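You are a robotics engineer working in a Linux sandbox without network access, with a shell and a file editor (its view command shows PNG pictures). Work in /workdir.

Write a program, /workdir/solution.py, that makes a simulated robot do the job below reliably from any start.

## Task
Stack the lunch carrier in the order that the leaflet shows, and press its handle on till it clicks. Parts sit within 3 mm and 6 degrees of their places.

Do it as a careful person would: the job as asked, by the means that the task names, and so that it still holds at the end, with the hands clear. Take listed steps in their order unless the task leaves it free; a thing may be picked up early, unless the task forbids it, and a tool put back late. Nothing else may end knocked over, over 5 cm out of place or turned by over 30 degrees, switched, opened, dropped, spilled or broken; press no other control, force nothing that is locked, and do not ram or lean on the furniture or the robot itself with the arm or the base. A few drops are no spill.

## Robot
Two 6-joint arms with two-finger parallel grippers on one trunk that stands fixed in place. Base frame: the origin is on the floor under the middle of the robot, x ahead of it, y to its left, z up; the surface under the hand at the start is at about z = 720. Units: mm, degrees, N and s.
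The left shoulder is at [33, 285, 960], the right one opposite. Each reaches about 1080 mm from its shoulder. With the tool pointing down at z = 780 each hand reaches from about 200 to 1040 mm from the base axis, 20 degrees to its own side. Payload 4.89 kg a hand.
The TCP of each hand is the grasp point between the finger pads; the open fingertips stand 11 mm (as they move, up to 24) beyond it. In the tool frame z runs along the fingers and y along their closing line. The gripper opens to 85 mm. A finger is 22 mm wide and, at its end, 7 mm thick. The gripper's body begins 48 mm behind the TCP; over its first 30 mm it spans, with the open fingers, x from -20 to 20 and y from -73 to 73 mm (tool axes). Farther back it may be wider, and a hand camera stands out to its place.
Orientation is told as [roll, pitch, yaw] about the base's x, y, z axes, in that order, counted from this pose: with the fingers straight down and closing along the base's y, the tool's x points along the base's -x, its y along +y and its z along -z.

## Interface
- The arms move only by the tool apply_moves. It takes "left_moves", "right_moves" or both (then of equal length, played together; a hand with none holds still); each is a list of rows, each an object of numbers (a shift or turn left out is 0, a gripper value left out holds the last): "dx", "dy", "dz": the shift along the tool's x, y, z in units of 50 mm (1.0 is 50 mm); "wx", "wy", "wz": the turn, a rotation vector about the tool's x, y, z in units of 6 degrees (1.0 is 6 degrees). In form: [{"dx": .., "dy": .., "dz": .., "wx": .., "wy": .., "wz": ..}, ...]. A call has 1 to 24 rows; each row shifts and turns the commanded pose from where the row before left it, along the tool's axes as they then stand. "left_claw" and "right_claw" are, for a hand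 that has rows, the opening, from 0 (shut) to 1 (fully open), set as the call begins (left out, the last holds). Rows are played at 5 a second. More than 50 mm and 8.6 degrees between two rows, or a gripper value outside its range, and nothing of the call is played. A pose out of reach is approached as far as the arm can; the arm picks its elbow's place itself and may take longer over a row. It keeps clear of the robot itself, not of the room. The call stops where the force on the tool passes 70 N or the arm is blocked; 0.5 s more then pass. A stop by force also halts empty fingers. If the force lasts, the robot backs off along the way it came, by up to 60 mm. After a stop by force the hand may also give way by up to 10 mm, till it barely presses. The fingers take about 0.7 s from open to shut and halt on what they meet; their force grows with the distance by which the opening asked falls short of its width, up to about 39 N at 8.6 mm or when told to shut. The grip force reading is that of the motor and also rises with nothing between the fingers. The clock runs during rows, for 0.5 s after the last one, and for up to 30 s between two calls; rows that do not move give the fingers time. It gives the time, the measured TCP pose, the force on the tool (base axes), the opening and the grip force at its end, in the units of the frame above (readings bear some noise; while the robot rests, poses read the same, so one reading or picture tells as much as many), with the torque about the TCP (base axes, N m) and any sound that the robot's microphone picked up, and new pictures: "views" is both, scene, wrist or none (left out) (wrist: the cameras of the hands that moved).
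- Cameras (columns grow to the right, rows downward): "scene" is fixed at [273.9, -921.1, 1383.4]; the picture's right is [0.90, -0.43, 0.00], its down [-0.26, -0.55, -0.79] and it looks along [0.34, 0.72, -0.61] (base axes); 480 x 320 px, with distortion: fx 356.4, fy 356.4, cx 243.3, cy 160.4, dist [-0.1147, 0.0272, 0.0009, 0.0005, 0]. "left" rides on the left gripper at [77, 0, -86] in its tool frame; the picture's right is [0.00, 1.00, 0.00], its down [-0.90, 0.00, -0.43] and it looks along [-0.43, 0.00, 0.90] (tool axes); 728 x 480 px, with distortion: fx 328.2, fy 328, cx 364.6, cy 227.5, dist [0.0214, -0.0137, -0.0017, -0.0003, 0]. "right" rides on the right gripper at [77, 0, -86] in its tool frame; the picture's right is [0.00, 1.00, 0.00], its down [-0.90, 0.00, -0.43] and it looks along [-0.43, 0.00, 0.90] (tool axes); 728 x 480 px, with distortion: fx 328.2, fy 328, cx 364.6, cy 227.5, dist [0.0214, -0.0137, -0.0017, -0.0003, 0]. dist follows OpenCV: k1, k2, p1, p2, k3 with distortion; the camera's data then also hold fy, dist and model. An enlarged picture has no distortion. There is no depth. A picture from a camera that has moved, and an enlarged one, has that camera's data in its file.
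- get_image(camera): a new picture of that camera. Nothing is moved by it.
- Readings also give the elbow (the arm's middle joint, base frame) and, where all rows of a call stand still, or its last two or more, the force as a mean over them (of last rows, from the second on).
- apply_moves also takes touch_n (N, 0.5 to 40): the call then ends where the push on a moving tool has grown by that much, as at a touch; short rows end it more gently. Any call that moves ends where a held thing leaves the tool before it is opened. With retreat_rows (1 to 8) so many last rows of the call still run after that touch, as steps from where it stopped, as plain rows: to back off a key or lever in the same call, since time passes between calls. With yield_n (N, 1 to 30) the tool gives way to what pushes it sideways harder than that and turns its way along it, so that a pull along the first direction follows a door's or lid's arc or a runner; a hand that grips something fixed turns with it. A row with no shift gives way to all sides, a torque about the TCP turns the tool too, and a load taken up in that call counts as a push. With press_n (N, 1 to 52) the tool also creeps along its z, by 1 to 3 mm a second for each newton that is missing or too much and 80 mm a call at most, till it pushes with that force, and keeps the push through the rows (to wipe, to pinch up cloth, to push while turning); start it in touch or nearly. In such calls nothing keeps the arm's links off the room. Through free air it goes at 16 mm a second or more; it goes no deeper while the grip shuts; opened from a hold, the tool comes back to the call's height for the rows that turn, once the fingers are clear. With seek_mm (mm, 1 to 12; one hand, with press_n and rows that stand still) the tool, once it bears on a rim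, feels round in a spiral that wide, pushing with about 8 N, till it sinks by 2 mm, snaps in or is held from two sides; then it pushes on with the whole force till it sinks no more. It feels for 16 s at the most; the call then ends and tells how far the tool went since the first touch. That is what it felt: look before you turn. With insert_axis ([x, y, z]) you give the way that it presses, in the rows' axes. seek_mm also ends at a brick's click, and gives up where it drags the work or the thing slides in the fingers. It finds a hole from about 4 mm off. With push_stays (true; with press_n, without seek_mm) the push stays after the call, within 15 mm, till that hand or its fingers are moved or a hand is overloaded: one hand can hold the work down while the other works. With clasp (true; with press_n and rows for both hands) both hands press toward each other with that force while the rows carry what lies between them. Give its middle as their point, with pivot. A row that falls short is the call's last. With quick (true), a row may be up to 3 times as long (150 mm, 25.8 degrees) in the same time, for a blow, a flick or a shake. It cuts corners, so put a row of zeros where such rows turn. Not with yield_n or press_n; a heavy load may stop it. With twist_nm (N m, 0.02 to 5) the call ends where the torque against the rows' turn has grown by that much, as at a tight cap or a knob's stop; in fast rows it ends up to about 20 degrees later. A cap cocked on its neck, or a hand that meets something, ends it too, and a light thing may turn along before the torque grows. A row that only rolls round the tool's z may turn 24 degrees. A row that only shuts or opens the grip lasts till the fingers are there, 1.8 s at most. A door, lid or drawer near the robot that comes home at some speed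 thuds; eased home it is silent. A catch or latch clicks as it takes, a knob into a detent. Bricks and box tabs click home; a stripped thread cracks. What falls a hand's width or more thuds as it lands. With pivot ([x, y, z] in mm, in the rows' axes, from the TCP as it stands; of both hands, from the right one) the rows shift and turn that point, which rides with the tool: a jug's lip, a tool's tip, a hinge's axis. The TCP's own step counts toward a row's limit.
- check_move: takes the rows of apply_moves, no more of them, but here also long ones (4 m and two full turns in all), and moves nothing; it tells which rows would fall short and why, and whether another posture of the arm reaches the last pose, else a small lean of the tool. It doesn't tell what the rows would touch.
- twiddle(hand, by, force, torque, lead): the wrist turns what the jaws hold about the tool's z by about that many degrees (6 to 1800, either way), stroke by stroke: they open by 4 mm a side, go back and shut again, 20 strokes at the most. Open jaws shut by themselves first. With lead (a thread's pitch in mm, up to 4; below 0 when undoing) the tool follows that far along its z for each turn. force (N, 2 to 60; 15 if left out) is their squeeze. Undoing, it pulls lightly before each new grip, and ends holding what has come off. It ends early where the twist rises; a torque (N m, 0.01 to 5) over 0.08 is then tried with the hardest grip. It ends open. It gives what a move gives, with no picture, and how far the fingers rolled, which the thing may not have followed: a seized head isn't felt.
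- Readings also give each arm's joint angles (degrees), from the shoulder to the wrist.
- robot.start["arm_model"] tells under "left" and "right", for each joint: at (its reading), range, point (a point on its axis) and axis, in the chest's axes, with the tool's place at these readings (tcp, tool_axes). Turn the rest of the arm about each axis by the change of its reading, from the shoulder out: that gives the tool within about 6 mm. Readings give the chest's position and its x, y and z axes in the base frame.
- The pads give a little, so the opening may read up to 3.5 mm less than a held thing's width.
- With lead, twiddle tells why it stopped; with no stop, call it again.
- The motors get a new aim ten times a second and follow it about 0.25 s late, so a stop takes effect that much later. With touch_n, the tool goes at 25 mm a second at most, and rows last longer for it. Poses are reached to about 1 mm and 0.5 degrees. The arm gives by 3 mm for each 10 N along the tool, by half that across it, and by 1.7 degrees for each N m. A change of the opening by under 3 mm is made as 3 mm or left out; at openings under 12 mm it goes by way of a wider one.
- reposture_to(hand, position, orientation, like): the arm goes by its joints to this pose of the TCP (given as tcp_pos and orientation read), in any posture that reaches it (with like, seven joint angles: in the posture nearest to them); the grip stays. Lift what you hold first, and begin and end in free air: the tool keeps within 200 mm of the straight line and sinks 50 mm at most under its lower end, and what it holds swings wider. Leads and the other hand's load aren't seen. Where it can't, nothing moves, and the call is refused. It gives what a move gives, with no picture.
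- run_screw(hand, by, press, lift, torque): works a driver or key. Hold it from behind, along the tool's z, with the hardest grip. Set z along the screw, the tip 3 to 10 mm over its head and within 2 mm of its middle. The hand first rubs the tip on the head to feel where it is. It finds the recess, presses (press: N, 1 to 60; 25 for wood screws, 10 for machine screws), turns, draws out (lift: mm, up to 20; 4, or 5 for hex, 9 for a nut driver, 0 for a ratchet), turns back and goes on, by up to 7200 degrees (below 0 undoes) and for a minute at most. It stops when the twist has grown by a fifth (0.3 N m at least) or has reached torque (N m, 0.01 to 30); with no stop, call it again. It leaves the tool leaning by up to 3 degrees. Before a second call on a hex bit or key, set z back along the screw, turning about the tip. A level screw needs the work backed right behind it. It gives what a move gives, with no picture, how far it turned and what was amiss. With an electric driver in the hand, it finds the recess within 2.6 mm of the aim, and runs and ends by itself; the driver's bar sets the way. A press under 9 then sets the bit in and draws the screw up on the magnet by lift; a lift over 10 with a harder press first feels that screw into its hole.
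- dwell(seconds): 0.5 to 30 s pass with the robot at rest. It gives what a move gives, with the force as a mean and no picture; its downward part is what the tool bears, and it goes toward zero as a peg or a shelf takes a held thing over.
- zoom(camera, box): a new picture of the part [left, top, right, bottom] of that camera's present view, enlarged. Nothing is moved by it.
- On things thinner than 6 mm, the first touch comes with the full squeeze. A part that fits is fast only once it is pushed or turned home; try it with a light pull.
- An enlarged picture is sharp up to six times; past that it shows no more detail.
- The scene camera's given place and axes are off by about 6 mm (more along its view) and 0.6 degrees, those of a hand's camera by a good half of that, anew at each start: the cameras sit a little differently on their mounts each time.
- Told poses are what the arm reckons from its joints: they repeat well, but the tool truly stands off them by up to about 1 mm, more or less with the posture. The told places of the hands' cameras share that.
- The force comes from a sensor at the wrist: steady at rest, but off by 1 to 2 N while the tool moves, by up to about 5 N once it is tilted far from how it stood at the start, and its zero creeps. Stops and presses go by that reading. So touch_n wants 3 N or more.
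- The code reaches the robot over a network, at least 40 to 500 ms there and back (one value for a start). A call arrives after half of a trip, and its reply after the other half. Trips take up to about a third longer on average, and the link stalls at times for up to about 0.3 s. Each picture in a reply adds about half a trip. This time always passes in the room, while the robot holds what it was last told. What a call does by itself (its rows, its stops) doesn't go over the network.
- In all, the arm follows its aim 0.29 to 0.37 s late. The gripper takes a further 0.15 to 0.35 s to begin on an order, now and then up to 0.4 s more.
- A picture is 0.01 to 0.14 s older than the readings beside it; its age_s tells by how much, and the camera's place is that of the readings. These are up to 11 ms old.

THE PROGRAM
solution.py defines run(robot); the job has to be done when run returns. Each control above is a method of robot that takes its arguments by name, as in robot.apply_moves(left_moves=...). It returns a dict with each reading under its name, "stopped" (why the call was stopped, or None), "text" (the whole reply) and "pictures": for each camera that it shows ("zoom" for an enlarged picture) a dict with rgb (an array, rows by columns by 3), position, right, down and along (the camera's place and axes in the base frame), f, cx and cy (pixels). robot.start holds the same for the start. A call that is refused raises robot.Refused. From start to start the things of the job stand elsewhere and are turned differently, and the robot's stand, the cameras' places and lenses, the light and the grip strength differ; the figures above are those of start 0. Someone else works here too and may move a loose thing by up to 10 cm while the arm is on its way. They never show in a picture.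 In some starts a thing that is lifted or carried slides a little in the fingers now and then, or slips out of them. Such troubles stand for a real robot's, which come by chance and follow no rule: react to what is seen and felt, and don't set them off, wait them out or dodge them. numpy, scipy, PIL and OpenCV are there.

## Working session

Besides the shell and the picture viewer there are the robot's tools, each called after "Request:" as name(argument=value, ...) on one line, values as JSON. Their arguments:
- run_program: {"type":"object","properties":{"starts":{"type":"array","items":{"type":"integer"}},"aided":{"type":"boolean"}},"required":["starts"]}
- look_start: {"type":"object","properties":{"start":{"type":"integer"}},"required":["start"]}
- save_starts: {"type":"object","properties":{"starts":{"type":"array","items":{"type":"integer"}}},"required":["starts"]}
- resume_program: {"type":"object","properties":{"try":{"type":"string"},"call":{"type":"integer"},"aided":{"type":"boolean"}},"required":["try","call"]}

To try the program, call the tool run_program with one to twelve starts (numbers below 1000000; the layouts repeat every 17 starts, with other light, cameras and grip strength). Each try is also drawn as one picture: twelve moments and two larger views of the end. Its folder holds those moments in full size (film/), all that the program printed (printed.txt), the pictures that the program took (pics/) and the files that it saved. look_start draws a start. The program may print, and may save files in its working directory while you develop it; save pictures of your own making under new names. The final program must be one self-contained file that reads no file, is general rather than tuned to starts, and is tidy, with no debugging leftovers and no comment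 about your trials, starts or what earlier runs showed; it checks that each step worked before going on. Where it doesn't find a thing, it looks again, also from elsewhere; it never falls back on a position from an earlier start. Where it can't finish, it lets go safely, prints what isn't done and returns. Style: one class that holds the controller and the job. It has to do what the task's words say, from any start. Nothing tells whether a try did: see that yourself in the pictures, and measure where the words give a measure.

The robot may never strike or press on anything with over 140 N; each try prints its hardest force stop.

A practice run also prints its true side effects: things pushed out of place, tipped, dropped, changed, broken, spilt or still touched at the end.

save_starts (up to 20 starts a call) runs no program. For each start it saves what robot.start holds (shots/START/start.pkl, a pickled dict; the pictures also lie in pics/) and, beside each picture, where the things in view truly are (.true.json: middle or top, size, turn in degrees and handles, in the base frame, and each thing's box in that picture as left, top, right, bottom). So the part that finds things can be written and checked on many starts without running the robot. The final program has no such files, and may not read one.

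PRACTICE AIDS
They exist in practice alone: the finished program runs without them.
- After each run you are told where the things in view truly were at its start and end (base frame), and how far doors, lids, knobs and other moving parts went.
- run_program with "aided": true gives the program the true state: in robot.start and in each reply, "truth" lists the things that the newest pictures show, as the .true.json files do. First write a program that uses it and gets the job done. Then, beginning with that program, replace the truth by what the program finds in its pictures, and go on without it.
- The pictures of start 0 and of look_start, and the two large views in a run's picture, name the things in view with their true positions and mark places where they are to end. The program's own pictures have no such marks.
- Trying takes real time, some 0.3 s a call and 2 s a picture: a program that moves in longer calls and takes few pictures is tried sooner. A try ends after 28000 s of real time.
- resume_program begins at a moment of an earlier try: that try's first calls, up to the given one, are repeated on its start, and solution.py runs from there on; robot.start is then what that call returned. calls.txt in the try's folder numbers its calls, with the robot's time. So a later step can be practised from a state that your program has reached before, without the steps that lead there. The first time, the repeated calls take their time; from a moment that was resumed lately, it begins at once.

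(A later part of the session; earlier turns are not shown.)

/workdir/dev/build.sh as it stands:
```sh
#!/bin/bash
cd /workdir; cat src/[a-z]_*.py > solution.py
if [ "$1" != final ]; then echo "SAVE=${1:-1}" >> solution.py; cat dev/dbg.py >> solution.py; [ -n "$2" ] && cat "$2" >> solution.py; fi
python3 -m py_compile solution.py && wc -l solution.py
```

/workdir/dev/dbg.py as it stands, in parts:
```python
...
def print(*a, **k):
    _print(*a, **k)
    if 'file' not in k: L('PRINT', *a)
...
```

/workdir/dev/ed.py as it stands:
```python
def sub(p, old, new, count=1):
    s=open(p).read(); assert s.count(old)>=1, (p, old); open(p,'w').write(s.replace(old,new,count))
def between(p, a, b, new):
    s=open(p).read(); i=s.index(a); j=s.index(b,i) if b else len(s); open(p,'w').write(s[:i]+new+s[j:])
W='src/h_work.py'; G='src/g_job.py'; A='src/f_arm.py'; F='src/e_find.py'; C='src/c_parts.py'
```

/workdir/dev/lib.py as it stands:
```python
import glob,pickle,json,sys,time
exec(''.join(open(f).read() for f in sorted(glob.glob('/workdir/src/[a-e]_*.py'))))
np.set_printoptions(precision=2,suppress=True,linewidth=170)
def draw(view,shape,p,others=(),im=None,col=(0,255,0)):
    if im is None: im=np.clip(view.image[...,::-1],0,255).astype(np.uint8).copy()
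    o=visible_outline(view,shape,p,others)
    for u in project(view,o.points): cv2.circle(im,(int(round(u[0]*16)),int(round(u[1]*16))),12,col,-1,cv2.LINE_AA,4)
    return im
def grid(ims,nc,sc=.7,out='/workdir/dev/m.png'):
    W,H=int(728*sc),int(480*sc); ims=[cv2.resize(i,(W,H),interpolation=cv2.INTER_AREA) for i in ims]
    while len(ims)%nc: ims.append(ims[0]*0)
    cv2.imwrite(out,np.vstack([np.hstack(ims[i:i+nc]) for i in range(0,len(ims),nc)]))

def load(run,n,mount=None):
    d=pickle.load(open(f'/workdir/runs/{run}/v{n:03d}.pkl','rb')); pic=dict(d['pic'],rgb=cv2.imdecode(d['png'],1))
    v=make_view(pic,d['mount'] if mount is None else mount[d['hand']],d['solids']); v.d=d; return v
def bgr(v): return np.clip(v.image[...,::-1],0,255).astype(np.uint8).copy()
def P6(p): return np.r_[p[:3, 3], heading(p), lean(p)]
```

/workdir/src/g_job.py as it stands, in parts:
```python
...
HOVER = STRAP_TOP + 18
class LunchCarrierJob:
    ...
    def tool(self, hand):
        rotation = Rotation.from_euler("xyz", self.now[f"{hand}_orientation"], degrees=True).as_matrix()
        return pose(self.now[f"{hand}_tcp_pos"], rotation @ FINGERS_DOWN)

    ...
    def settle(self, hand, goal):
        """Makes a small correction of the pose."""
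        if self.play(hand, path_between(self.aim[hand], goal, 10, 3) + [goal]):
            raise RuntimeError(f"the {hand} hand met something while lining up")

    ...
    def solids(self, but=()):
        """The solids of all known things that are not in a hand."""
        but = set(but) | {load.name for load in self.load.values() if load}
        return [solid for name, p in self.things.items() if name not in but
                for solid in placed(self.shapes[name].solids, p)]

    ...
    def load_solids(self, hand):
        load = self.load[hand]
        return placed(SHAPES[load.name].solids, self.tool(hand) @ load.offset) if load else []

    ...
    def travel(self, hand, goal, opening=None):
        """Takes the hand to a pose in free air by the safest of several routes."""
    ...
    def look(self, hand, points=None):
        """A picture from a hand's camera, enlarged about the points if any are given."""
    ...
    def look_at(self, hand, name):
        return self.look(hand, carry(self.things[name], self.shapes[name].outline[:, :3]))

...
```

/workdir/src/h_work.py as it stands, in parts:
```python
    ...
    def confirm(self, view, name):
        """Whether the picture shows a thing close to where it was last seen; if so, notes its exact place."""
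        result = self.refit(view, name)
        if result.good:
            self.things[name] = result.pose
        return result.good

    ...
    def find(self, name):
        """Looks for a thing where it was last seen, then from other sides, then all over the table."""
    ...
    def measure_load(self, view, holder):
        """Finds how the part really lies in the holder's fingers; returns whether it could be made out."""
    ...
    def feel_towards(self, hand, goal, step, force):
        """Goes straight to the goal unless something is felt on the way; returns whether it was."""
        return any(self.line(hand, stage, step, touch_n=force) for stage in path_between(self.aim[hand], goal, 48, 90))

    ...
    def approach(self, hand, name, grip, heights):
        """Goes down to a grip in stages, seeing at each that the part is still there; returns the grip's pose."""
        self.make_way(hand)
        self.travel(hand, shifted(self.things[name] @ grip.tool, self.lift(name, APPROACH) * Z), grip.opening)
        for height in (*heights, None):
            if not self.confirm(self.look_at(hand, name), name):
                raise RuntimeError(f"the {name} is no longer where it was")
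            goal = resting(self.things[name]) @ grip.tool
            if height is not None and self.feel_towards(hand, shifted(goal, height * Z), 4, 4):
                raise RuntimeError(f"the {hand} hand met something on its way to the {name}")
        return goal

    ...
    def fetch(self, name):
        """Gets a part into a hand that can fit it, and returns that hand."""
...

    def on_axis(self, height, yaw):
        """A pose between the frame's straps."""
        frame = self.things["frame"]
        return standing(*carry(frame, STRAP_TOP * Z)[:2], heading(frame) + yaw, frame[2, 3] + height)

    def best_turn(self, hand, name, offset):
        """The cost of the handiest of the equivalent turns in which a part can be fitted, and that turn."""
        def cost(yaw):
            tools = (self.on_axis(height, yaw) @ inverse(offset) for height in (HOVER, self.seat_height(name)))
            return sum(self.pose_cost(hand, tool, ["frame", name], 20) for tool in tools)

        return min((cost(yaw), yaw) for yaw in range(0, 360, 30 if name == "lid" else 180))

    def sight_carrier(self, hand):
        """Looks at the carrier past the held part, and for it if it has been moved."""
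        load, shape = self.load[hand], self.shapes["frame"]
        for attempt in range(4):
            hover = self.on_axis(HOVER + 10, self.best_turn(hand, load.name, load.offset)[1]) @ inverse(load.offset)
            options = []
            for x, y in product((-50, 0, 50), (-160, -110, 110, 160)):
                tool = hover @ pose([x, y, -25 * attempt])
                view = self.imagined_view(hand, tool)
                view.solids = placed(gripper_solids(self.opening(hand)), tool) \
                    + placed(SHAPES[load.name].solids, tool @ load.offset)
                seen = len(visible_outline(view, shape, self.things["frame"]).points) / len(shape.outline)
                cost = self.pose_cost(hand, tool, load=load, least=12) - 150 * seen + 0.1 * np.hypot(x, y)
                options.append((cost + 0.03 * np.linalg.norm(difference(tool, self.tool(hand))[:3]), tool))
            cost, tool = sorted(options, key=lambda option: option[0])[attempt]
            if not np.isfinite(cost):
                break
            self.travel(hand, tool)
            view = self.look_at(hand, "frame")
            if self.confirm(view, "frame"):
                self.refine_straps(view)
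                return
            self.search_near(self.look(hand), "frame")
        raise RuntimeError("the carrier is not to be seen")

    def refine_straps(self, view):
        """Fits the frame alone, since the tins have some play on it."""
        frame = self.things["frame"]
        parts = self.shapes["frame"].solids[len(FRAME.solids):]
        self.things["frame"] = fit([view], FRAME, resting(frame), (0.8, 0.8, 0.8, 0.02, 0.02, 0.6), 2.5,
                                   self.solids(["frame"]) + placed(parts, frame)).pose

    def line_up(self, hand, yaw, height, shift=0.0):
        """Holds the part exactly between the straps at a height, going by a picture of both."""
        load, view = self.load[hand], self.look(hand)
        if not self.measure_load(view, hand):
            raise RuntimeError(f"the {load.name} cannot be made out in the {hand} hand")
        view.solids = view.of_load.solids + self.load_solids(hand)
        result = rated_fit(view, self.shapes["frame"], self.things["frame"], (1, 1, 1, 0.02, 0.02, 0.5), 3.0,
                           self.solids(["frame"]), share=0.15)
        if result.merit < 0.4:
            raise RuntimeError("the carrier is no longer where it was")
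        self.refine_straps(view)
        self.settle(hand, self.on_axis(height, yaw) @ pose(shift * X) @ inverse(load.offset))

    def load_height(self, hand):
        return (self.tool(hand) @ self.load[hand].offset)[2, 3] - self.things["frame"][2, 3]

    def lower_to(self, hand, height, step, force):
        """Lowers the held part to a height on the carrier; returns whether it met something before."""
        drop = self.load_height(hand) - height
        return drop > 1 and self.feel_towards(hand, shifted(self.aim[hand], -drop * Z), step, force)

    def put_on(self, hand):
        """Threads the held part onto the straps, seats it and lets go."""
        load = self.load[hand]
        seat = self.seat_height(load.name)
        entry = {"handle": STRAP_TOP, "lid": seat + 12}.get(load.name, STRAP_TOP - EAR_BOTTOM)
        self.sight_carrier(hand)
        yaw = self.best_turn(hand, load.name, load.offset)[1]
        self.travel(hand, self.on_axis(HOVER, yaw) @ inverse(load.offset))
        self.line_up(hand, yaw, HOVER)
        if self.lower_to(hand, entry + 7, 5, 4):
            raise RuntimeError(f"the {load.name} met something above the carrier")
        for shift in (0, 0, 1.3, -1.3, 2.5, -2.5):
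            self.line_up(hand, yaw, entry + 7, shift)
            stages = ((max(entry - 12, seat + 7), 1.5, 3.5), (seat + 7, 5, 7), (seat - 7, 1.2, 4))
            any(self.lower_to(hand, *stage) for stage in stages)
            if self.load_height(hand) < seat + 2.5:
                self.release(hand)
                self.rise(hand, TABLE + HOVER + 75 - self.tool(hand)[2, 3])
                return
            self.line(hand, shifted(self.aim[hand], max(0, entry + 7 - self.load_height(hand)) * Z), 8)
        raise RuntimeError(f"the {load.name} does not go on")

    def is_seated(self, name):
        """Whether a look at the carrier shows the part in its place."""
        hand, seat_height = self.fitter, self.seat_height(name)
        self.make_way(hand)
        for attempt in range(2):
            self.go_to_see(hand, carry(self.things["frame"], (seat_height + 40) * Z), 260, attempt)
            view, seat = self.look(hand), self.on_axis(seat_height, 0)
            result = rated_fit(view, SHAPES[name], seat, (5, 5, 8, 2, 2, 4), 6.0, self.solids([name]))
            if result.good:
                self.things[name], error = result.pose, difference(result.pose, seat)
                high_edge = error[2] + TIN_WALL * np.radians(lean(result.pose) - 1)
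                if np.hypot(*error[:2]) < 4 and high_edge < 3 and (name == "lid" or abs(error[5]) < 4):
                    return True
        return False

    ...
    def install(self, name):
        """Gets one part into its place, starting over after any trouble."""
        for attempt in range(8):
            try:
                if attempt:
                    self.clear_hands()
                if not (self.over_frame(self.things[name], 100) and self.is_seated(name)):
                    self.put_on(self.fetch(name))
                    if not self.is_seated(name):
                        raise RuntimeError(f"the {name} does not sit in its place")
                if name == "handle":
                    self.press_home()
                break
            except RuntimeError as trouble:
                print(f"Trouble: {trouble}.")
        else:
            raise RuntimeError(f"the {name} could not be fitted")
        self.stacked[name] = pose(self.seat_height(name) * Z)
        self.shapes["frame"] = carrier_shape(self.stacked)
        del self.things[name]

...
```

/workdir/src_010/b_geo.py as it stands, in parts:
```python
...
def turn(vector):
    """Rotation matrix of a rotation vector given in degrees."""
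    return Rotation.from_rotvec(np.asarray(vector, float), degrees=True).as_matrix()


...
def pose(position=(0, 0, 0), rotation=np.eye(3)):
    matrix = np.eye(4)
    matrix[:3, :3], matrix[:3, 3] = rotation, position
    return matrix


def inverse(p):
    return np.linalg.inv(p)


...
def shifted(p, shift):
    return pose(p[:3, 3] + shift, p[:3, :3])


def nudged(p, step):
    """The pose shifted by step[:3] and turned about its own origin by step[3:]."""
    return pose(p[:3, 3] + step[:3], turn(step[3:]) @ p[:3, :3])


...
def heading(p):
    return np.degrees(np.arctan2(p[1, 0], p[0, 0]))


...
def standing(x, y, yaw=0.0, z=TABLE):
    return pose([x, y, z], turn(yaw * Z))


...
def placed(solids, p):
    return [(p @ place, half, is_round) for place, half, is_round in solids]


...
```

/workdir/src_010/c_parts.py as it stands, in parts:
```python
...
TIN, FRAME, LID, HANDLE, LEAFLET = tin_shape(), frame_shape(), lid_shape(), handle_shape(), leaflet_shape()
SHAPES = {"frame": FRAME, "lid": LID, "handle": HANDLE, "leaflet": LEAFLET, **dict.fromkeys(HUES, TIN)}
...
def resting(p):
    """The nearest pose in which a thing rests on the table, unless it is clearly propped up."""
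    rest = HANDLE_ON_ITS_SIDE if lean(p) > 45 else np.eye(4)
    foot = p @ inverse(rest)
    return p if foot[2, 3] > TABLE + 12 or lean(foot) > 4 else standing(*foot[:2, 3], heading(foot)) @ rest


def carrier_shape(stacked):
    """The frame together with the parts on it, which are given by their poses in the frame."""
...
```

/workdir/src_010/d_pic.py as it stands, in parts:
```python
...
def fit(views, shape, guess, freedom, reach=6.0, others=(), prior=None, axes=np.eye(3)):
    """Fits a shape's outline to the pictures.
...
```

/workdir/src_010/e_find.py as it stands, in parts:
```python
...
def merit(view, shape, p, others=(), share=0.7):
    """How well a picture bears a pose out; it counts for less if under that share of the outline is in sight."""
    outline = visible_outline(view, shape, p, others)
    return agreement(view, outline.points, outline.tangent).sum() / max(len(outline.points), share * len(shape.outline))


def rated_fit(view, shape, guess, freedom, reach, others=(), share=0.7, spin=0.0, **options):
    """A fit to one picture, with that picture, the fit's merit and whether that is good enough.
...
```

```bash
cd /workdir; cat > dev/q5.py <<'E'
exec(open('/workdir/dev/lib.py').read())
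import os,re
rng=np.random.default_rng(0)
for run in sys.argv[1:]:
    who=dict((int(a),b) for a,b in re.findall(r'VIEW (\d+) \w+ t=\S+ by (\w+)',open(f'/workdir/runs/{run}/log.txt').read()))
    for n in sorted(who):
        if who[n] not in ('line_up',): continue
        v=load(run,n); d=v.d
        name,off=d['load'][d['hand']]; tool=d['tool']; shape=SHAPES[name]
        T=[t for t in d['truth'] or [] if 'frame' in t['name']]
        if not T: continue
        fits=[]
        for along,out,swing in product((0,-8,8),(0,8),(0,-10,10)):
            guess=tool@pose([along,0,out],turn(swing*Y))@off
            fits.append(rated_fit(v,shape,guess,(6,3,6,3,6,6),6.0,spin=15,prior=tool@off,axes=tool[:3,:3]))
            if fits[-1].merit>.8: break
        b=max(fits,key=lambda r:r.merit)
        v.solids=v.solids+placed(shape.solids,b.pose)
        cs=carrier_shape(d['stacked']); fr=standing(*T[0]['centre'][:2],T[0]['yaw'])
        others=[s for k,p in d['things'].items() if k not in ('frame',name) for s in placed(SHAPES[k].solids,p)]
        out=[];ms=[];rad=[]
        for k in range(6):
            g=nudged(fr,np.r_[rng.uniform(-3,3,2),0,0,0,rng.uniform(-1,1)])
            r=rated_fit(v,cs,g,(3,3,0.7,.02,.02,.7),6.0,others,share=.15)
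            parts=placed(cs.solids[len(FRAME.solids):],r.pose)
            s=fit([v],FRAME,r.pose,(0.8,.02,.02,.02,.02,.02),2.5,others+parts,axes=r.pose[:3,:3])
            e=inverse(fr)@r.pose; out.append(np.r_[e[:3,3],heading(e)]); ms.append(r.merit); rad.append((inverse(r.pose)@s.pose)[0,3])
        far=[rated_fit(v,cs,nudged(fr,np.r_[r_*np.cos(a),r_*np.sin(a),0,0,0,0]),(3,3,0.7,.02,.02,.7),6.0,others,share=.15).merit for r_ in (15,30,60) for a in range(6)]
        print(run,n,name,'n',r.seen,'merit %.2f-%.2f'%(min(ms),max(ms)),'mean',np.round(np.mean(out,0),1),'range',np.round(np.ptp(out,axis=0),1),'radial %.1f %.1f'%(min(rad),max(rad)),'false %.2f'%max(far))
E
python3 dev/q5.py 010_start1 010_start3 > /tmp/a.txt & python3 dev/q5.py 010_start2 010_start4 > /tmp/b.txt; wait; cat /tmp/a.txt /tmp/b.txt
```

```text
010_start1 25 red n 126 merit 0.71-0.74 mean [ 0.7 -0.6  0.  -0.3] range [0.1 0.2 0.1 0.8] radial -0.0 0.0 false 0.43
010_start1 26 red n 124 merit 0.78-0.79 mean [ 0.4 -0.3  0.  -0.5] range [0.1 0.2 0.1 0.6] radial -0.0 0.0 false 0.53
010_start1 37 blue n 248 merit 0.80-0.81 mean [ 0.7  0.4  0.1 -0.2] range [0.  0.1 0.1 0.5] radial -0.2 -0.2 false 0.31
010_start1 38 blue n 226 merit 0.79-0.80 mean [ 0.6  0.3 -0.  -0.2] range [0.  0.1 0.1 0.4] radial -0.2 -0.2 false 0.27
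010_start1 45 yellow n 207 merit 0.76-0.77 mean [-0.4 -0.6  0.   0. ] range [0.  0.1 0.1 0.2] radial 0.1 0.1 false 0.32
010_start1 46 yellow n 152 merit 0.68-0.70 mean [-0.4 -0.5  0.   0.2] range [0.1 0.2 0.2 0.5] radial -0.1 -0.0 false 0.32
010_start1 47 yellow n 158 merit 0.67-0.69 mean [-0.7 -0.6  0.1  0.1] range [0.1 0.1 0.2 0.4] radial -0.1 -0.1 false 0.31
010_start1 48 yellow n 148 merit 0.66-0.67 mean [-0.5 -0.7 -0.  -0. ] range [0.1 0.1 0.1 0.3] radial -0.1 -0.1 false 0.32
010_start1 49 yellow n 150 merit 0.69-0.70 mean [-0.7 -0.5 -0.   0.1] range [0.  0.1 0.2 0.4] radial 0.1 0.2 false 0.32
010_start1 50 yellow n 153 merit 0.62-0.64 mean [-0.6 -0.8 -0.   0.1] range [0.2 0.1 0.2 0.3] radial -0.3 -0.2 false 0.34
010_start1 51 yellow n 156 merit 0.72-0.74 mean [-0.3 -0.8 -0.1  0.1] range [0.1 0.1 0.2 0.4] radial -0.1 -0.0 false 0.33
010_start1 58 yellow n 175 merit 0.64-0.68 mean [-0.6 -0.4 -0.1 -0. ] range [0.1 0.1 0.3 0.5] radial -0.1 0.1 false 0.36
010_start1 59 yellow n 141 merit 0.68-0.68 mean [-0.3 -0.7 -0.   0.1] range [0.1 0.1 0.2 0.3] radial 0.2 0.2 false 0.28
010_start1 66 lid n 143 merit 0.72-0.75 mean [ 0.5 -1.6 -0.1  0.8] range [0.2 0.3 0.2 0.4] radial -0.9 -0.7 false 0.48
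010_start1 67 lid n 133 merit 0.74-0.76 mean [-0.6 -1.  -0.4  0.2] range [0.3 0.4 0.1 0.4] radial -0.3 -0.1 false 0.37
010_start1 80 handle n 129 merit 0.74-0.77 mean [ 1.9 -1.1  0.9  0.5] range [0.1 0.1 0.1 1.6] radial -0.0 0.0 false 0.21
010_start1 81 handle n 130 merit 0.79-0.83 mean [ 1.1 -1.4  1.  -0. ] range [0.1 0.1 0.1 1.5] radial -0.0 0.0 false 0.17
010_start3 24 red n 141 merit 0.60-0.62 mean [ 0.3  1.5  0.  -0.2] range [0.1 0.2 0.1 0.6] radial 0.0 0.0 false 0.32
010_start3 25 red n 130 merit 0.57-0.59 mean [ 0.1  1.4  0.  -0.1] range [0.  0.2 0.1 0.4] radial -0.0 0.0 false 0.27
010_start3 40 blue n 257 merit 0.78-0.79 mean [ 0.5  0.9 -0.1 -0.4] range [0.  0.1 0.1 0.4] radial -0.4 -0.4 false 0.33
010_start3 41 blue n 252 merit 0.75-0.77 mean [ 0.3  0.6 -0.2 -0.6] range [0.1 0.1 0.2 0.5] radial -0.3 -0.3 false 0.35
010_start3 48 yellow n 236 merit 0.80-0.81 mean [ 0.3  0.4 -0.2 -1. ] range [0.  0.1 0.1 0.2] radial -0.0 -0.0 false 0.39
010_start3 49 yellow n 196 merit 0.78-0.79 mean [-0.3  0.2 -0.4 -0.9] range [0.1 0.1 0.2 0.2] radial 0.2 0.2 false 0.38
010_start3 60 lid n 154 merit 0.64-0.80 mean [ 0.   2.2 -0.1 -0. ] range [1.8 2.9 0.5 2. ] radial -0.1 0.1 false 0.45
010_start3 61 lid n 134 merit 0.68-0.69 mean [ 0.   1.4 -0.3 -1. ] range [0.1 0.1 0.1 0.2] radial -0.0 0.0 false 0.55
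010_start2 21 red n 146 merit 0.66-0.68 mean [-0.7 -0.5  0.  -0.4] range [0.2 0.4 0.1 1.5] radial -0.0 -0.0 false 0.43
010_start2 22 red n 144 merit 0.66-0.73 mean [-0.5 -0.1  0.1 -0.3] range [0.3 0.2 0.2 1.5] radial -0.0 -0.0 false 0.34
010_start2 34 blue n 245 merit 0.83-0.83 mean [-0.9 -0.5 -0.1 -0. ] range [0.  0.1 0.1 0.4] radial -0.1 -0.1 false 0.39
010_start2 35 blue n 227 merit 0.86-0.87 mean [-0.6 -0.6 -0.  -0.1] range [0.  0.1 0.2 0.3] radial -0.2 -0.2 false 0.22
010_start2 36 blue n 235 merit 0.85-0.86 mean [-0.8 -0.5 -0.1  0. ] range [0.  0.  0.1 0.2] radial -0.2 -0.2 false 0.26
010_start2 37 blue n 220 merit 0.44-0.84 mean [ 0.  -0.4 -0.1 -0.4] range [5.9 0.5 0.2 1. ] radial -0.2 0.0 false 0.32
010_start2 38 blue n 221 merit 0.84-0.85 mean [-0.8 -0.1 -0.1 -0.3] range [0.  0.1 0.2 0.3] radial -0.2 -0.2 false 0.32
010_start2 39 blue n 215 merit 0.57-0.86 mean [0.1 0.1 0.  0.2] range [5.1 0.8 0.4 0.7] radial -0.1 0.1 false 0.38
010_start2 40 blue n 210 merit 0.83-0.86 mean [-0.8  0.4 -0.1  0.2] range [0.  0.1 0.2 0.3] radial -0.1 -0.1 false 0.37
010_start2 51 blue n 271 merit 0.87-0.88 mean [-0.8  0.1 -0.1  0.5] range [0.  0.1 0.1 0.3] radial -0.1 -0.1 false 0.30
010_start2 52 blue n 256 merit 0.86-0.86 mean [-0.6  0.2 -0.1  0.2] range [0.  0.1 0.2 0.3] radial -0.2 -0.2 false 0.27
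010_start2 53 blue n 243 merit 0.85-0.86 mean [-0.3 -0.1 -0.1 -0.1] range [0.1 0.1 0.2 0.3] radial -0.2 -0.2 false 0.27
010_start2 60 yellow n 252 merit 0.76-0.77 mean [-0.6 -2.1 -0.2 -0.4] range [0.  0.1 0.2 0.4] radial 0.3 0.4 false 0.32
010_start2 61 yellow n 207 merit 0.70-0.73 mean [-0.5 -2.2 -0.3 -0.4] range [0.  0.1 0.2 0.4] radial 0.3 0.4 false 0.29
010_start2 76 lid n 149 merit 0.80-0.80 mean [-0.1 -1.6  0.   0.1] range [0.  0.2 0.  0.3] radial -0.1 -0.1 false 0.31
010_start2 77 lid n 131 merit 0.80-0.80 mean [-0.1 -0.9 -0.1  0.6] range [0.  0.  0.1 0.1] radial -0.1 -0.1 false 0.33
010_start2 90 handle n 137 merit 0.77-0.79 mean [-1.2 -0.6 -0.1 -0.1] range [0.1 0.1 0.1 1.8] radial -0.0 0.0 false 0.23
010_start2 91 handle n 128 merit 0.83-0.86 mean [-1.4 -0.5 -0.3 -0.1] range [0.  0.  0.1 1.6] radial -0.0 0.0 false 0.26
010_start4 28 red n 129 merit 0.44-0.49 mean [ 0.3  1.9 -0.  -0.1] range [0.4 0.3 0.1 1.9] radial -0.0 0.0 false 0.38
010_start4 29 red n 116 merit 0.50-0.54 mean [ 0.1  1.6 -0.1  0.1] range [0.2 0.3 0.1 0.9] radial -0.0 0.0 false 0.35
010_start4 36 blue n 259 merit 0.76-0.77 mean [-0.2  1.4 -0.2 -0.3] range [0.  0.1 0.1 0.5] radial -0.7 -0.6 false 0.40
010_start4 37 blue n 251 merit 0.70-0.72 mean [-0.4  1.6 -0.1 -0.3] range [0.  0.1 0.1 0.3] radial -0.3 -0.3 false 0.36
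010_start4 44 yellow n 226 merit 0.80-0.82 mean [ 0.4  1.4 -0.3 -0.6] range [0.  0.1 0.1 0.3] radial -0.2 -0.2 false 0.26
010_start4 45 yellow n 194 merit 0.76-0.77 mean [ 0.2  1.4 -0.3 -0.8] range [0.  0.1 0.1 0.2] radial -0.0 -0.0 false 0.37
010_start4 52 lid n 155 merit 0.70-0.72 mean [ 0.2  1.6 -0.  -0.2] range [0.  0.1 0.  0.2] radial -0.5 -0.5 false 0.27
010_start4 53 lid n 119 merit 0.69-0.69 mean [ 0.1  1.1  0.2 -0.3] range [0.  0.1 0.  0.1] radial -0.8 -0.8 false 0.25
010_start4 60 handle n 133 merit 0.83-0.85 mean [ 0.3 -0.   1.  -0.1] range [0.  0.  0.2 1.2] radial -0.0 0.0 false 0.24
010_start4 61 handle n 133 merit 0.80-0.83 mean [ 0.2  0.2  1.1 -0.1] range [0.  0.  0.1 1.8] radial -0.0 0.0 false 0.23
```

```bash
cd /workdir; python3 - <<'E'
exec(open('dev/ed.py').read())
between(W,'    def on_axis(','    def best_turn(','''    def on_axis(self, height, yaw):
        """A pose between the frame's straps."""
        return resting(self.things["frame"]) @ standing(0, 0, yaw, height)

''')
sub(W,'''            view = self.look_at(hand, "frame")
            if self.confirm(view, "frame"):
                self.refine_straps(view)
                return
''','''            if self.confirm(self.look_at(hand, "frame"), "frame"):
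                return
''')
between(W,'    def refine_straps(','    def load_height(','''    def line_up(self, hand, yaw, height, shift=0.0):
        """Holds the part exactly between the straps, going by a picture of both; returns the carrier's merit."""
        load, view = self.load[hand], self.look(hand)
        if not self.measure_load(view, hand):
            raise RuntimeError(f"the {load.name} cannot be made out in the {hand} hand")
        view.solids = view.of_load.solids + self.load_solids(hand)
        carrier, frame, others = self.shapes["frame"], resting(self.things["frame"]), self.solids(["frame"])
        result = max((rated_fit(view, carrier, shifted(frame, step), (3, 3, 0.7, 0.02, 0.02, 0.7), 6.0, others, 0.15,
                                prior=frame) for step in (0 * X, 3 * X, -3 * X, 3 * Y, -3 * Y)), key=lambda r: r.merit)
        if result.merit > 0.3:
            # The tins have some play on the straps, so the straps have the last word along the narrow way of the slots.
            others += placed(carrier.solids[len(FRAME.solids):], result.pose)
            self.things["frame"] = fit([view], FRAME, result.pose, (0.8, 0.02, 0.02, 0.02, 0.02, 0.02), 2.5, others,
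                                       axes=result.pose[:3, :3]).pose
        self.settle(hand, self.on_axis(height, yaw) @ pose(shift * X) @ inverse(load.offset))
        return result.merit

    def hover(self, hand):
        """Brings the held part over the carrier, wherever that is by now; returns the part's turn on it."""
        load = self.load[hand]
        for least_merit in (0.56, 0.3, 0.3):
            yaw = self.best_turn(hand, load.name, load.offset)[1]
            self.travel(hand, self.on_axis(HOVER, yaw) @ inverse(load.offset))
            if self.line_up(hand, yaw, HOVER) > least_merit:
                return yaw
            self.sight_carrier(hand)
        raise RuntimeError(f"the carrier cannot be made out under the {load.name}")

''')
sub(W,'''        self.sight_carrier(hand)
        yaw = self.best_turn(hand, load.name, load.offset)[1]
        self.travel(hand, self.on_axis(HOVER, yaw) @ inverse(load.offset))
        self.line_up(hand, yaw, HOVER)
''','''        yaw = self.hover(hand)
''')
sub(W,'6.0, self.solids([name]))\n            if result.good:\n                self.things[name], error','6.0, self.solids([name]), spin=15)\n            if result.good:\n                self.things[name], error')
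sub(W,'''                    self.put_on(self.fetch(name))''','''                    self.find("frame")
                    self.put_on(self.fetch(name))''')
sub(W,'''            if height is not None and self.feel_towards(hand, shifted(goal, height * Z), 4, 4):
                raise''','''            if height is not None and self.feel_towards(hand, shifted(goal, height * Z), 4, 4) \\
                    and self.tool(hand)[2, 3] > goal[2, 3] + 8:
                raise''')
E
grep -n "refine_straps" src/*.py; dev/build.sh 1
```

```text
1559 solution.py
```

Request:
run_program(starts=[3,5,6,7], aided=true)

```text
start 3: the program ran to its end; ended at 542 s after 235 calls; force stops 0; side effects: none; picture: runs/011_start3/film.png
truly, at the start (base frame, mm): lunch carrier frame middle [764.0, -162.0, 819.0], turned -115.0 degrees; red lunch tin middle [526.0, -405.0, 747.0], turned 113.0 degrees; blue lunch tin middle [743.0, 266.0, 747.0], turned -177.0 degrees; yellow lunch tin middle [744.0, -542.0, 747.0], turned 108.0 degrees; lunch carrier lid middle [528.0, -69.0, 736.0], turned -97.0 degrees; lunch carrier handle middle [709.0, 5.0, 732.0], turned 157.0 degrees
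truly, at the end (base frame, mm): lunch carrier frame middle [763.0, -163.0, 819.0], turned -112.0 degrees; red lunch tin middle [763.0, -163.0, 751.0], turned -111.0 degrees; blue lunch tin middle [762.0, -162.0, 800.0], turned 68.0 degrees; yellow lunch tin middle [764.0, -162.0, 849.0], turned -112.0 degrees; lunch carrier lid middle [765.0, -162.0, 887.0], turned -118.0 degrees; lunch carrier handle middle [763.0, -163.0, 929.0], turned 69.0 degrees
Trouble: the red is no longer where it was.
Trouble: the handle slipped out of the left hand.
Done: red, blue, yellow, lid, handle are stacked, and the handle holds.

start 5: the program ran to its end; ended at 568 s after 255 calls; force stops 0; side effects: none; picture: runs/011_start5/film.png
truly, at the start (base frame, mm): lunch carrier frame middle [809.0, -202.0, 819.0], turned 88.0 degrees; red lunch tin middle [623.0, -291.0, 747.0], turned 118.0 degrees; blue lunch tin middle [903.0, 203.0, 747.0], turned 42.0 degrees; yellow lunch tin middle [840.0, -448.0, 747.0], turned -158.0 degrees; lunch carrier lid middle [645.0, -109.0, 736.0], turned -104.0 degrees; lunch carrier handle middle [759.0, 54.0, 732.0], turned 178.0 degrees
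truly, at the end (base frame, mm): lunch carrier frame middle [811.0, -201.0, 819.0], turned 88.0 degrees; red lunch tin middle [810.0, -201.0, 751.0], turned -92.0 degrees; blue lunch tin middle [811.0, -200.0, 800.0], turned -92.0 degrees; yellow lunch tin middle [811.0, -202.0, 849.0], turned -92.0 degrees; lunch carrier lid middle [811.0, -201.0, 887.0], turned -136.0 degrees; lunch carrier handle middle [811.0, -201.0, 929.0], turned 88.0 degrees
Trouble: the blue is no longer where it was.
Done: red, blue, yellow, lid, handle are stacked, and the handle holds.

start 6: the program ran to its end; ended at 475 s after 221 calls; force stops 0; side effects: none; picture: runs/011_start6/film.png
truly, at the start (base frame, mm): lunch carrier frame middle [782.0, -256.0, 819.0], turned 106.0 degrees; red lunch tin middle [601.0, -235.0, 747.0], turned -118.0 degrees; blue lunch tin middle [766.0, 277.0, 747.0], turned 62.0 degrees; yellow lunch tin middle [972.0, -482.0, 747.0], turned -136.0 degrees; lunch carrier lid middle [714.0, -9.0, 736.0], turned 127.0 degrees; lunch carrier handle middle [866.0, -17.0, 732.0], turned 99.0 degrees
truly, at the end (base frame, mm): lunch carrier frame middle [785.0, -255.0, 819.0], turned 105.0 degrees; red lunch tin middle [784.0, -254.0, 751.0], turned 105.0 degrees; blue lunch tin middle [785.0, -256.0, 800.0], turned -75.0 degrees; yellow lunch tin middle [786.0, -255.0, 849.0], turned 105.0 degrees; lunch carrier lid middle [785.0, -254.0, 888.0], turned 112.0 degrees; lunch carrier handle middle [785.0, -255.0, 929.0], turned -75.0 degrees
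Done: red, blue, yellow, lid, handle are stacked, and the handle holds.

start 7: the program ran to its end; ended at 566 s after 236 calls; force stops 0; side effects: none; picture: runs/011_start7/film.png
truly, at the start (base frame, mm): lunch carrier frame middle [744.0, -113.0, 819.0], turned -161.0 degrees; red lunch tin middle [543.0, -349.0, 747.0], turned 172.0 degrees; blue lunch tin middle [914.0, 231.0, 747.0], turned -70.0 degrees; yellow lunch tin middle [759.0, -466.0, 747.0], turned -125.0 degrees; lunch carrier lid middle [584.0, 93.0, 736.0], turned -105.0 degrees; lunch carrier handle middle [804.0, -253.0, 732.0], turned -11.0 degrees
truly, at the end (base frame, mm): lunch carrier frame middle [746.0, -112.0, 819.0], turned -163.0 degrees; red lunch tin middle [747.0, -112.0, 751.0], turned -163.0 degrees; blue lunch tin middle [746.0, -112.0, 800.0], turned -163.0 degrees; yellow lunch tin middle [747.0, -112.0, 849.0], turned -163.0 degrees; lunch carrier lid middle [747.0, -112.0, 887.0], turned -118.0 degrees; lunch carrier handle middle [746.0, -112.0, 929.0], turned -163.0 degrees
Done: red, blue, yellow, lid, handle are stacked, and the handle holds.
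```

View /workdir/runs/011_start5/film.png

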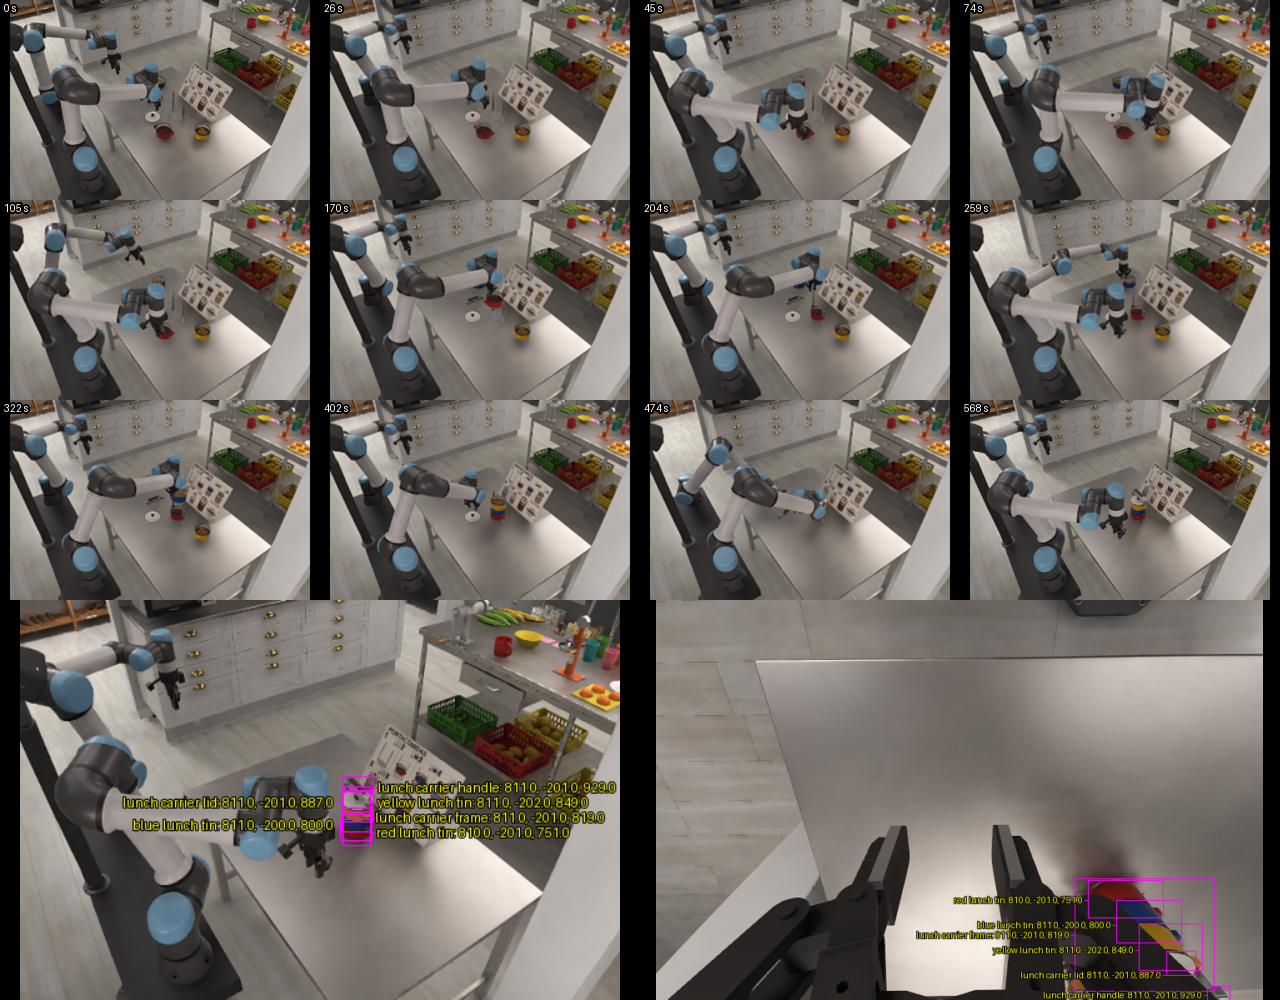

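Request:
run_program(starts=[8,9,10,11,12,13,14,15,16], aided=true)

```text
start 8: the program ran to its end; ended at 454 s after 212 calls; force stops 0; side effects: none; picture: runs/012_start8/film.png
truly, at the start (base frame, mm): lunch carrier frame middle [613.0, -228.0, 819.0], turned 154.0 degrees; red lunch tin middle [476.0, -422.0, 747.0], turned -141.0 degrees; blue lunch tin middle [753.0, 175.0, 747.0], turned 82.0 degrees; yellow lunch tin middle [689.0, -537.0, 747.0], turned -114.0 degrees; lunch carrier lid middle [642.0, 2.0, 736.0], turned -67.0 degrees; lunch carrier handle middle [443.0, -25.0, 732.0], turned -177.0 degrees; leaflet middle [866.0, -205.0, 853.0], turned -91.0 degrees
truly, at the end (base frame, mm): lunch carrier frame middle [612.0, -228.0, 819.0], turned 155.0 degrees; red lunch tin middle [612.0, -228.0, 751.0], turned 155.0 degrees; blue lunch tin middle [612.0, -228.0, 800.0], turned -26.0 degrees; yellow lunch tin middle [613.0, -228.0, 849.0], turned 155.0 degrees; lunch carrier lid middle [613.0, -227.0, 887.0], turned -101.0 degrees; lunch carrier handle middle [612.0, -228.0, 929.0], turned -25.0 degrees
Trouble: the lid slipped out of the right hand.
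Done: red, blue, yellow, lid, handle are stacked, and the handle holds.

start 9: the program ran to its end; ended at 645 s after 276 calls; force stops 0; side effects: none; picture: runs/012_start9/film.png
truly, at the start (base frame, mm): lunch carrier frame middle [754.0, -143.0, 819.0], turned -91.0 degrees; red lunch tin middle [546.0, -387.0, 747.0], turned -64.0 degrees; blue lunch tin middle [807.0, 136.0, 747.0], turned -107.0 degrees; yellow lunch tin middle [838.0, -466.0, 747.0], turned 61.0 degrees; lunch carrier lid middle [545.0, 13.0, 736.0], turned 103.0 degrees; lunch carrier handle middle [877.0, -13.0, 732.0], turned -3.0 degrees
truly, at the end (base frame, mm): lunch carrier frame middle [765.0, -141.0, 819.0], turned -84.0 degrees; red lunch tin middle [765.0, -141.0, 751.0], turned 95.0 degrees; blue lunch tin middle [765.0, -141.0, 800.0], turned -83.0 degrees; yellow lunch tin middle [766.0, -140.0, 849.0], turned -84.0 degrees; lunch carrier lid middle [766.0, -142.0, 887.0], turned 79.0 degrees; lunch carrier handle middle [765.0, -141.0, 929.0], turned 96.0 degrees
Trouble: the red is no longer where it was.
Trouble: the red slipped out of the right hand.
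Trouble: the red does not sit in its place.
Trouble: the yellow slipped out of the right hand.
Done: red, blue, yellow, lid, handle are stacked, and the handle holds.

start 10: the program ran to its end; ended at 561 s after 237 calls; force stops 0; side effects: none; picture: runs/012_start10/film.png
truly, at the start (base frame, mm): lunch carrier frame middle [777.0, -134.0, 819.0], turned -89.0 degrees; red lunch tin middle [600.0, -389.0, 747.0], turned -102.0 degrees; blue lunch tin middle [661.0, 113.0, 747.0], turned -41.0 degrees; yellow lunch tin middle [794.0, -398.0, 747.0], turned 151.0 degrees; lunch carrier lid middle [596.0, -95.0, 736.0], turned 144.0 degrees; lunch carrier handle middle [856.0, 249.0, 732.0], turned 41.0 degrees
truly, at the end (base frame, mm): lunch carrier frame middle [776.0, -136.0, 819.0], turned -90.0 degrees; red lunch tin middle [776.0, -136.0, 751.0], turned -90.0 degrees; blue lunch tin middle [776.0, -135.0, 800.0], turned -90.0 degrees; yellow lunch tin middle [776.0, -135.0, 849.0], turned -90.0 degrees; lunch carrier lid middle [776.0, -136.0, 887.0], turned 113.0 degrees; lunch carrier handle middle [776.0, -136.0, 929.0], turned 90.0 degrees
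Trouble: the yellow is no longer where it was.
Done: red, blue, yellow, lid, handle are stacked, and the handle holds.

start 11: the program ran to its end; ended at 467 s after 200 calls; force stops 0; side effects: none; picture: runs/012_start11/film.png
truly, at the start (base frame, mm): lunch carrier frame middle [689.0, -286.0, 819.0], turned 83.0 degrees; red lunch tin middle [507.0, -375.0, 747.0], turned -130.0 degrees; blue lunch tin middle [702.0, 152.0, 747.0], turned -1.0 degrees; yellow lunch tin middle [670.0, -624.0, 747.0], turned 118.0 degrees; lunch carrier lid middle [507.0, 32.0, 736.0], turned -103.0 degrees; lunch carrier handle middle [680.0, -17.0, 732.0], turned -141.0 degrees; leaflet middle [914.0, -200.0, 853.0], turned -90.0 degrees
truly, at the end (base frame, mm): lunch carrier frame middle [689.0, -287.0, 819.0], turned 84.0 degrees; red lunch tin middle [689.0, -287.0, 751.0], turned -96.0 degrees; blue lunch tin middle [689.0, -286.0, 800.0], turned 84.0 degrees; yellow lunch tin middle [689.0, -286.0, 849.0], turned -96.0 degrees; lunch carrier lid middle [689.0, -287.0, 887.0], turned -139.0 degrees; lunch carrier handle middle [689.0, -287.0, 929.0], turned 84.0 degrees
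Done: red, blue, yellow, lid, handle are stacked, and the handle holds.

start 12: the program ran to its end; ended at 667 s after 278 calls; force stops 0; side effects: none; picture: runs/012_start12/film.png
truly, at the start (base frame, mm): lunch carrier frame middle [749.0, -210.0, 819.0], turned -113.0 degrees; red lunch tin middle [665.0, -524.0, 747.0], turned 33.0 degrees; blue lunch tin middle [833.0, 195.0, 747.0], turned 126.0 degrees; yellow lunch tin middle [956.0, -468.0, 747.0], turned -96.0 degrees; lunch carrier lid middle [536.0, -19.0, 736.0], turned -140.0 degrees; lunch carrier handle middle [813.0, -66.0, 732.0], turned 6.0 degrees
truly, at the end (base frame, mm): lunch carrier frame middle [753.0, -211.0, 819.0], turned -114.0 degrees; red lunch tin middle [754.0, -211.0, 751.0], turned 66.0 degrees; blue lunch tin middle [754.0, -212.0, 800.0], turned -114.0 degrees; yellow lunch tin middle [754.0, -212.0, 849.0], turned 66.0 degrees; lunch carrier lid middle [755.0, -212.0, 887.0], turned -164.0 degrees; lunch carrier handle middle [753.0, -211.0, 929.0], turned 66.0 degrees
Trouble: the red slipped out of the right hand.
Trouble: the blue slipped out of the right hand.
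Trouble: the handle slipped out of the left hand.
Done: red, blue, yellow, lid, handle are stacked, and the handle holds.

start 13: the program ran to its end; ended at 494 s after 232 calls; force stops 0; side effects: none; picture: runs/012_start13/film.png
truly, at the start (base frame, mm): lunch carrier frame middle [829.0, -274.0, 819.0], turned -85.0 degrees; red lunch tin middle [661.0, -239.0, 747.0], turned 73.0 degrees; blue lunch tin middle [789.0, 266.0, 747.0], turned 173.0 degrees; yellow lunch tin middle [826.0, -526.0, 747.0], turned -96.0 degrees; lunch carrier lid middle [704.0, -58.0, 736.0], turned -79.0 degrees; lunch carrier handle middle [838.0, 44.0, 732.0], turned 92.0 degrees
truly, at the end (base frame, mm): lunch carrier frame middle [831.0, -273.0, 819.0], turned -85.0 degrees; red lunch tin middle [831.0, -273.0, 751.0], turned 95.0 degrees; blue lunch tin middle [831.0, -272.0, 800.0], turned 95.0 degrees; yellow lunch tin middle [831.0, -272.0, 849.0], turned -85.0 degrees; lunch carrier lid middle [831.0, -273.0, 888.0], turned -74.0 degrees; lunch carrier handle middle [831.0, -273.0, 929.0], turned -86.0 degrees
Trouble: the lid is no longer where it was.
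Done: red, blue, yellow, lid, handle are stacked, and the handle holds.

start 14: the program ran to its end; ended at 907 s after 476 calls; force stops 0; side effects: none; picture: runs/012_start14/film.png
truly, at the start (base frame, mm): lunch carrier frame middle [587.0, -254.0, 819.0], turned 91.0 degrees; red lunch tin middle [760.0, -331.0, 747.0], turned 140.0 degrees; blue lunch tin middle [712.0, 222.0, 747.0], turned -34.0 degrees; yellow lunch tin middle [690.0, -602.0, 747.0], turned -133.0 degrees; lunch carrier lid middle [564.0, 32.0, 736.0], turned 15.0 degrees; lunch carrier handle middle [783.0, -87.0, 732.0], turned -82.0 degrees; leaflet middle [992.0, -217.0, 853.0], turned -92.0 degrees
truly, at the end (base frame, mm): lunch carrier frame middle [591.0, -256.0, 819.0], turned 88.0 degrees; red lunch tin middle [591.0, -256.0, 751.0], turned -92.0 degrees; blue lunch tin middle [591.0, -256.0, 800.0], turned -92.0 degrees; yellow lunch tin middle [590.0, -256.0, 849.0], turned -91.0 degrees; lunch carrier lid middle [591.0, -257.0, 887.0], turned -16.0 degrees; lunch carrier handle middle [591.0, -256.0, 929.0], turned -92.0 degrees
Trouble: the blue slipped out of the right hand.
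Trouble: the yellow slipped out of the right hand.
Trouble: the right hand met something on its way to the yellow.
Trouble: the right hand met something on its way to the yellow.
Trouble: the lid slipped out of the right hand.
Trouble: the handle does not go on.
Trouble: the handle does not go on.
Trouble: the handle does not go on.
Trouble: the handle slipped out of the right hand.
Trouble: the handle slipped out of the left hand.
Done: red, blue, yellow, lid, handle are stacked, and the handle holds.

start 15: the program ran to its end; ended at 458 s after 227 calls; force stops 0; side effects: none; picture: runs/012_start15/film.png
truly, at the start (base frame, mm): lunch carrier frame middle [859.0, -224.0, 819.0], turned -64.0 degrees; red lunch tin middle [654.0, -446.0, 747.0], turned -51.0 degrees; blue lunch tin middle [827.0, 228.0, 747.0], turned -29.0 degrees; yellow lunch tin middle [859.0, -610.0, 747.0], turned 28.0 degrees; lunch carrier lid middle [626.0, -241.0, 736.0], turned 147.0 degrees; lunch carrier handle middle [692.0, -47.0, 732.0], turned 50.0 degrees
truly, at the end (base frame, mm): lunch carrier frame middle [861.0, -224.0, 819.0], turned -65.0 degrees; red lunch tin middle [861.0, -224.0, 751.0], turned -65.0 degrees; blue lunch tin middle [861.0, -225.0, 800.0], turned -65.0 degrees; yellow lunch tin middle [861.0, -225.0, 849.0], turned 115.0 degrees; lunch carrier lid middle [862.0, -224.0, 887.0], turned 143.0 degrees; lunch carrier handle middle [861.0, -224.0, 929.0], turned -64.0 degrees
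Done: red, blue, yellow, lid, handle are stacked, and the handle holds.

start 16: the program ran to its end; ended at 478 s after 210 calls; force stops 0; side effects: none; picture: runs/012_start16/film.png
truly, at the start (base frame, mm): lunch carrier frame middle [673.0, -184.0, 819.0], turned 158.0 degrees; red lunch tin middle [715.0, -520.0, 747.0], turned 107.0 degrees; blue lunch tin middle [886.0, 148.0, 747.0], turned 90.0 degrees; yellow lunch tin middle [943.0, -536.0, 747.0], turned -87.0 degrees; lunch carrier lid middle [684.0, 63.0, 736.0], turned -175.0 degrees; lunch carrier handle middle [839.0, -90.0, 732.0], turned -94.0 degrees
truly, at the end (base frame, mm): lunch carrier frame middle [673.0, -184.0, 819.0], turned 158.0 degrees; red lunch tin middle [672.0, -184.0, 751.0], turned 158.0 degrees; blue lunch tin middle [673.0, -184.0, 800.0], turned -22.0 degrees; yellow lunch tin middle [673.0, -185.0, 849.0], turned -22.0 degrees; lunch carrier lid middle [673.0, -185.0, 887.0], turned 163.0 degrees; lunch carrier handle middle [673.0, -184.0, 929.0], turned -22.0 degrees
Done: red, blue, yellow, lid, handle are stacked, and the handle holds.
```

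```bash
cd /workdir; grep -n PRINT runs/012_start14/log.txt; cat > dev/ln.sh <<'E'
#!/bin/bash
sed -n "$2,$3p" /workdir/runs/$1/log.txt | grep -E "${4:-.}" | sed -e 's/feel_towards\/<genexpr>\/line/feel/' -e "s/{'touch_n': /T/" -e "s/{'\(right\|left\)_claw': \(....\)[0-9]*}/C\2/" -e 's/  */ /g' -e 's/stopped in row \([0-9]*\) ([a-z]* hand): the force on the tool changed.*/TOUCH\1/' | cut -c1-${W:-165}
E
chmod +x dev/ln.sh; grep -n PRINT runs/012_start9/log.txt
```

```text
143:PRINT Trouble: the blue slipped out of the right hand.
234:PRINT Trouble: the yellow slipped out of the right hand.
258:PRINT Trouble: the right hand met something on its way to the yellow.
283:PRINT Trouble: the right hand met something on its way to the yellow.
369:PRINT Trouble: the lid slipped out of the right hand.
681:PRINT Trouble: the handle does not go on.
927:PRINT Trouble: the handle does not go on.
1169:PRINT Trouble: the handle does not go on.
1220:PRINT Trouble: the handle slipped out of the right hand.
1274:PRINT Trouble: the handle slipped out of the left hand.
1493:PRINT Done: red, blue, yellow, lid, handle are stacked, and the handle holds.
73:PRINT Trouble: the red is no longer where it was.
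103:PRINT Trouble: the red slipped out of the right hand.
170:PRINT Trouble: the red does not sit in its place.
337:PRINT Trouble: the yellow slipped out of the right hand.
593:PRINT Done: red, blue, yellow, lid, handle are stacked, and the handle holds.
```

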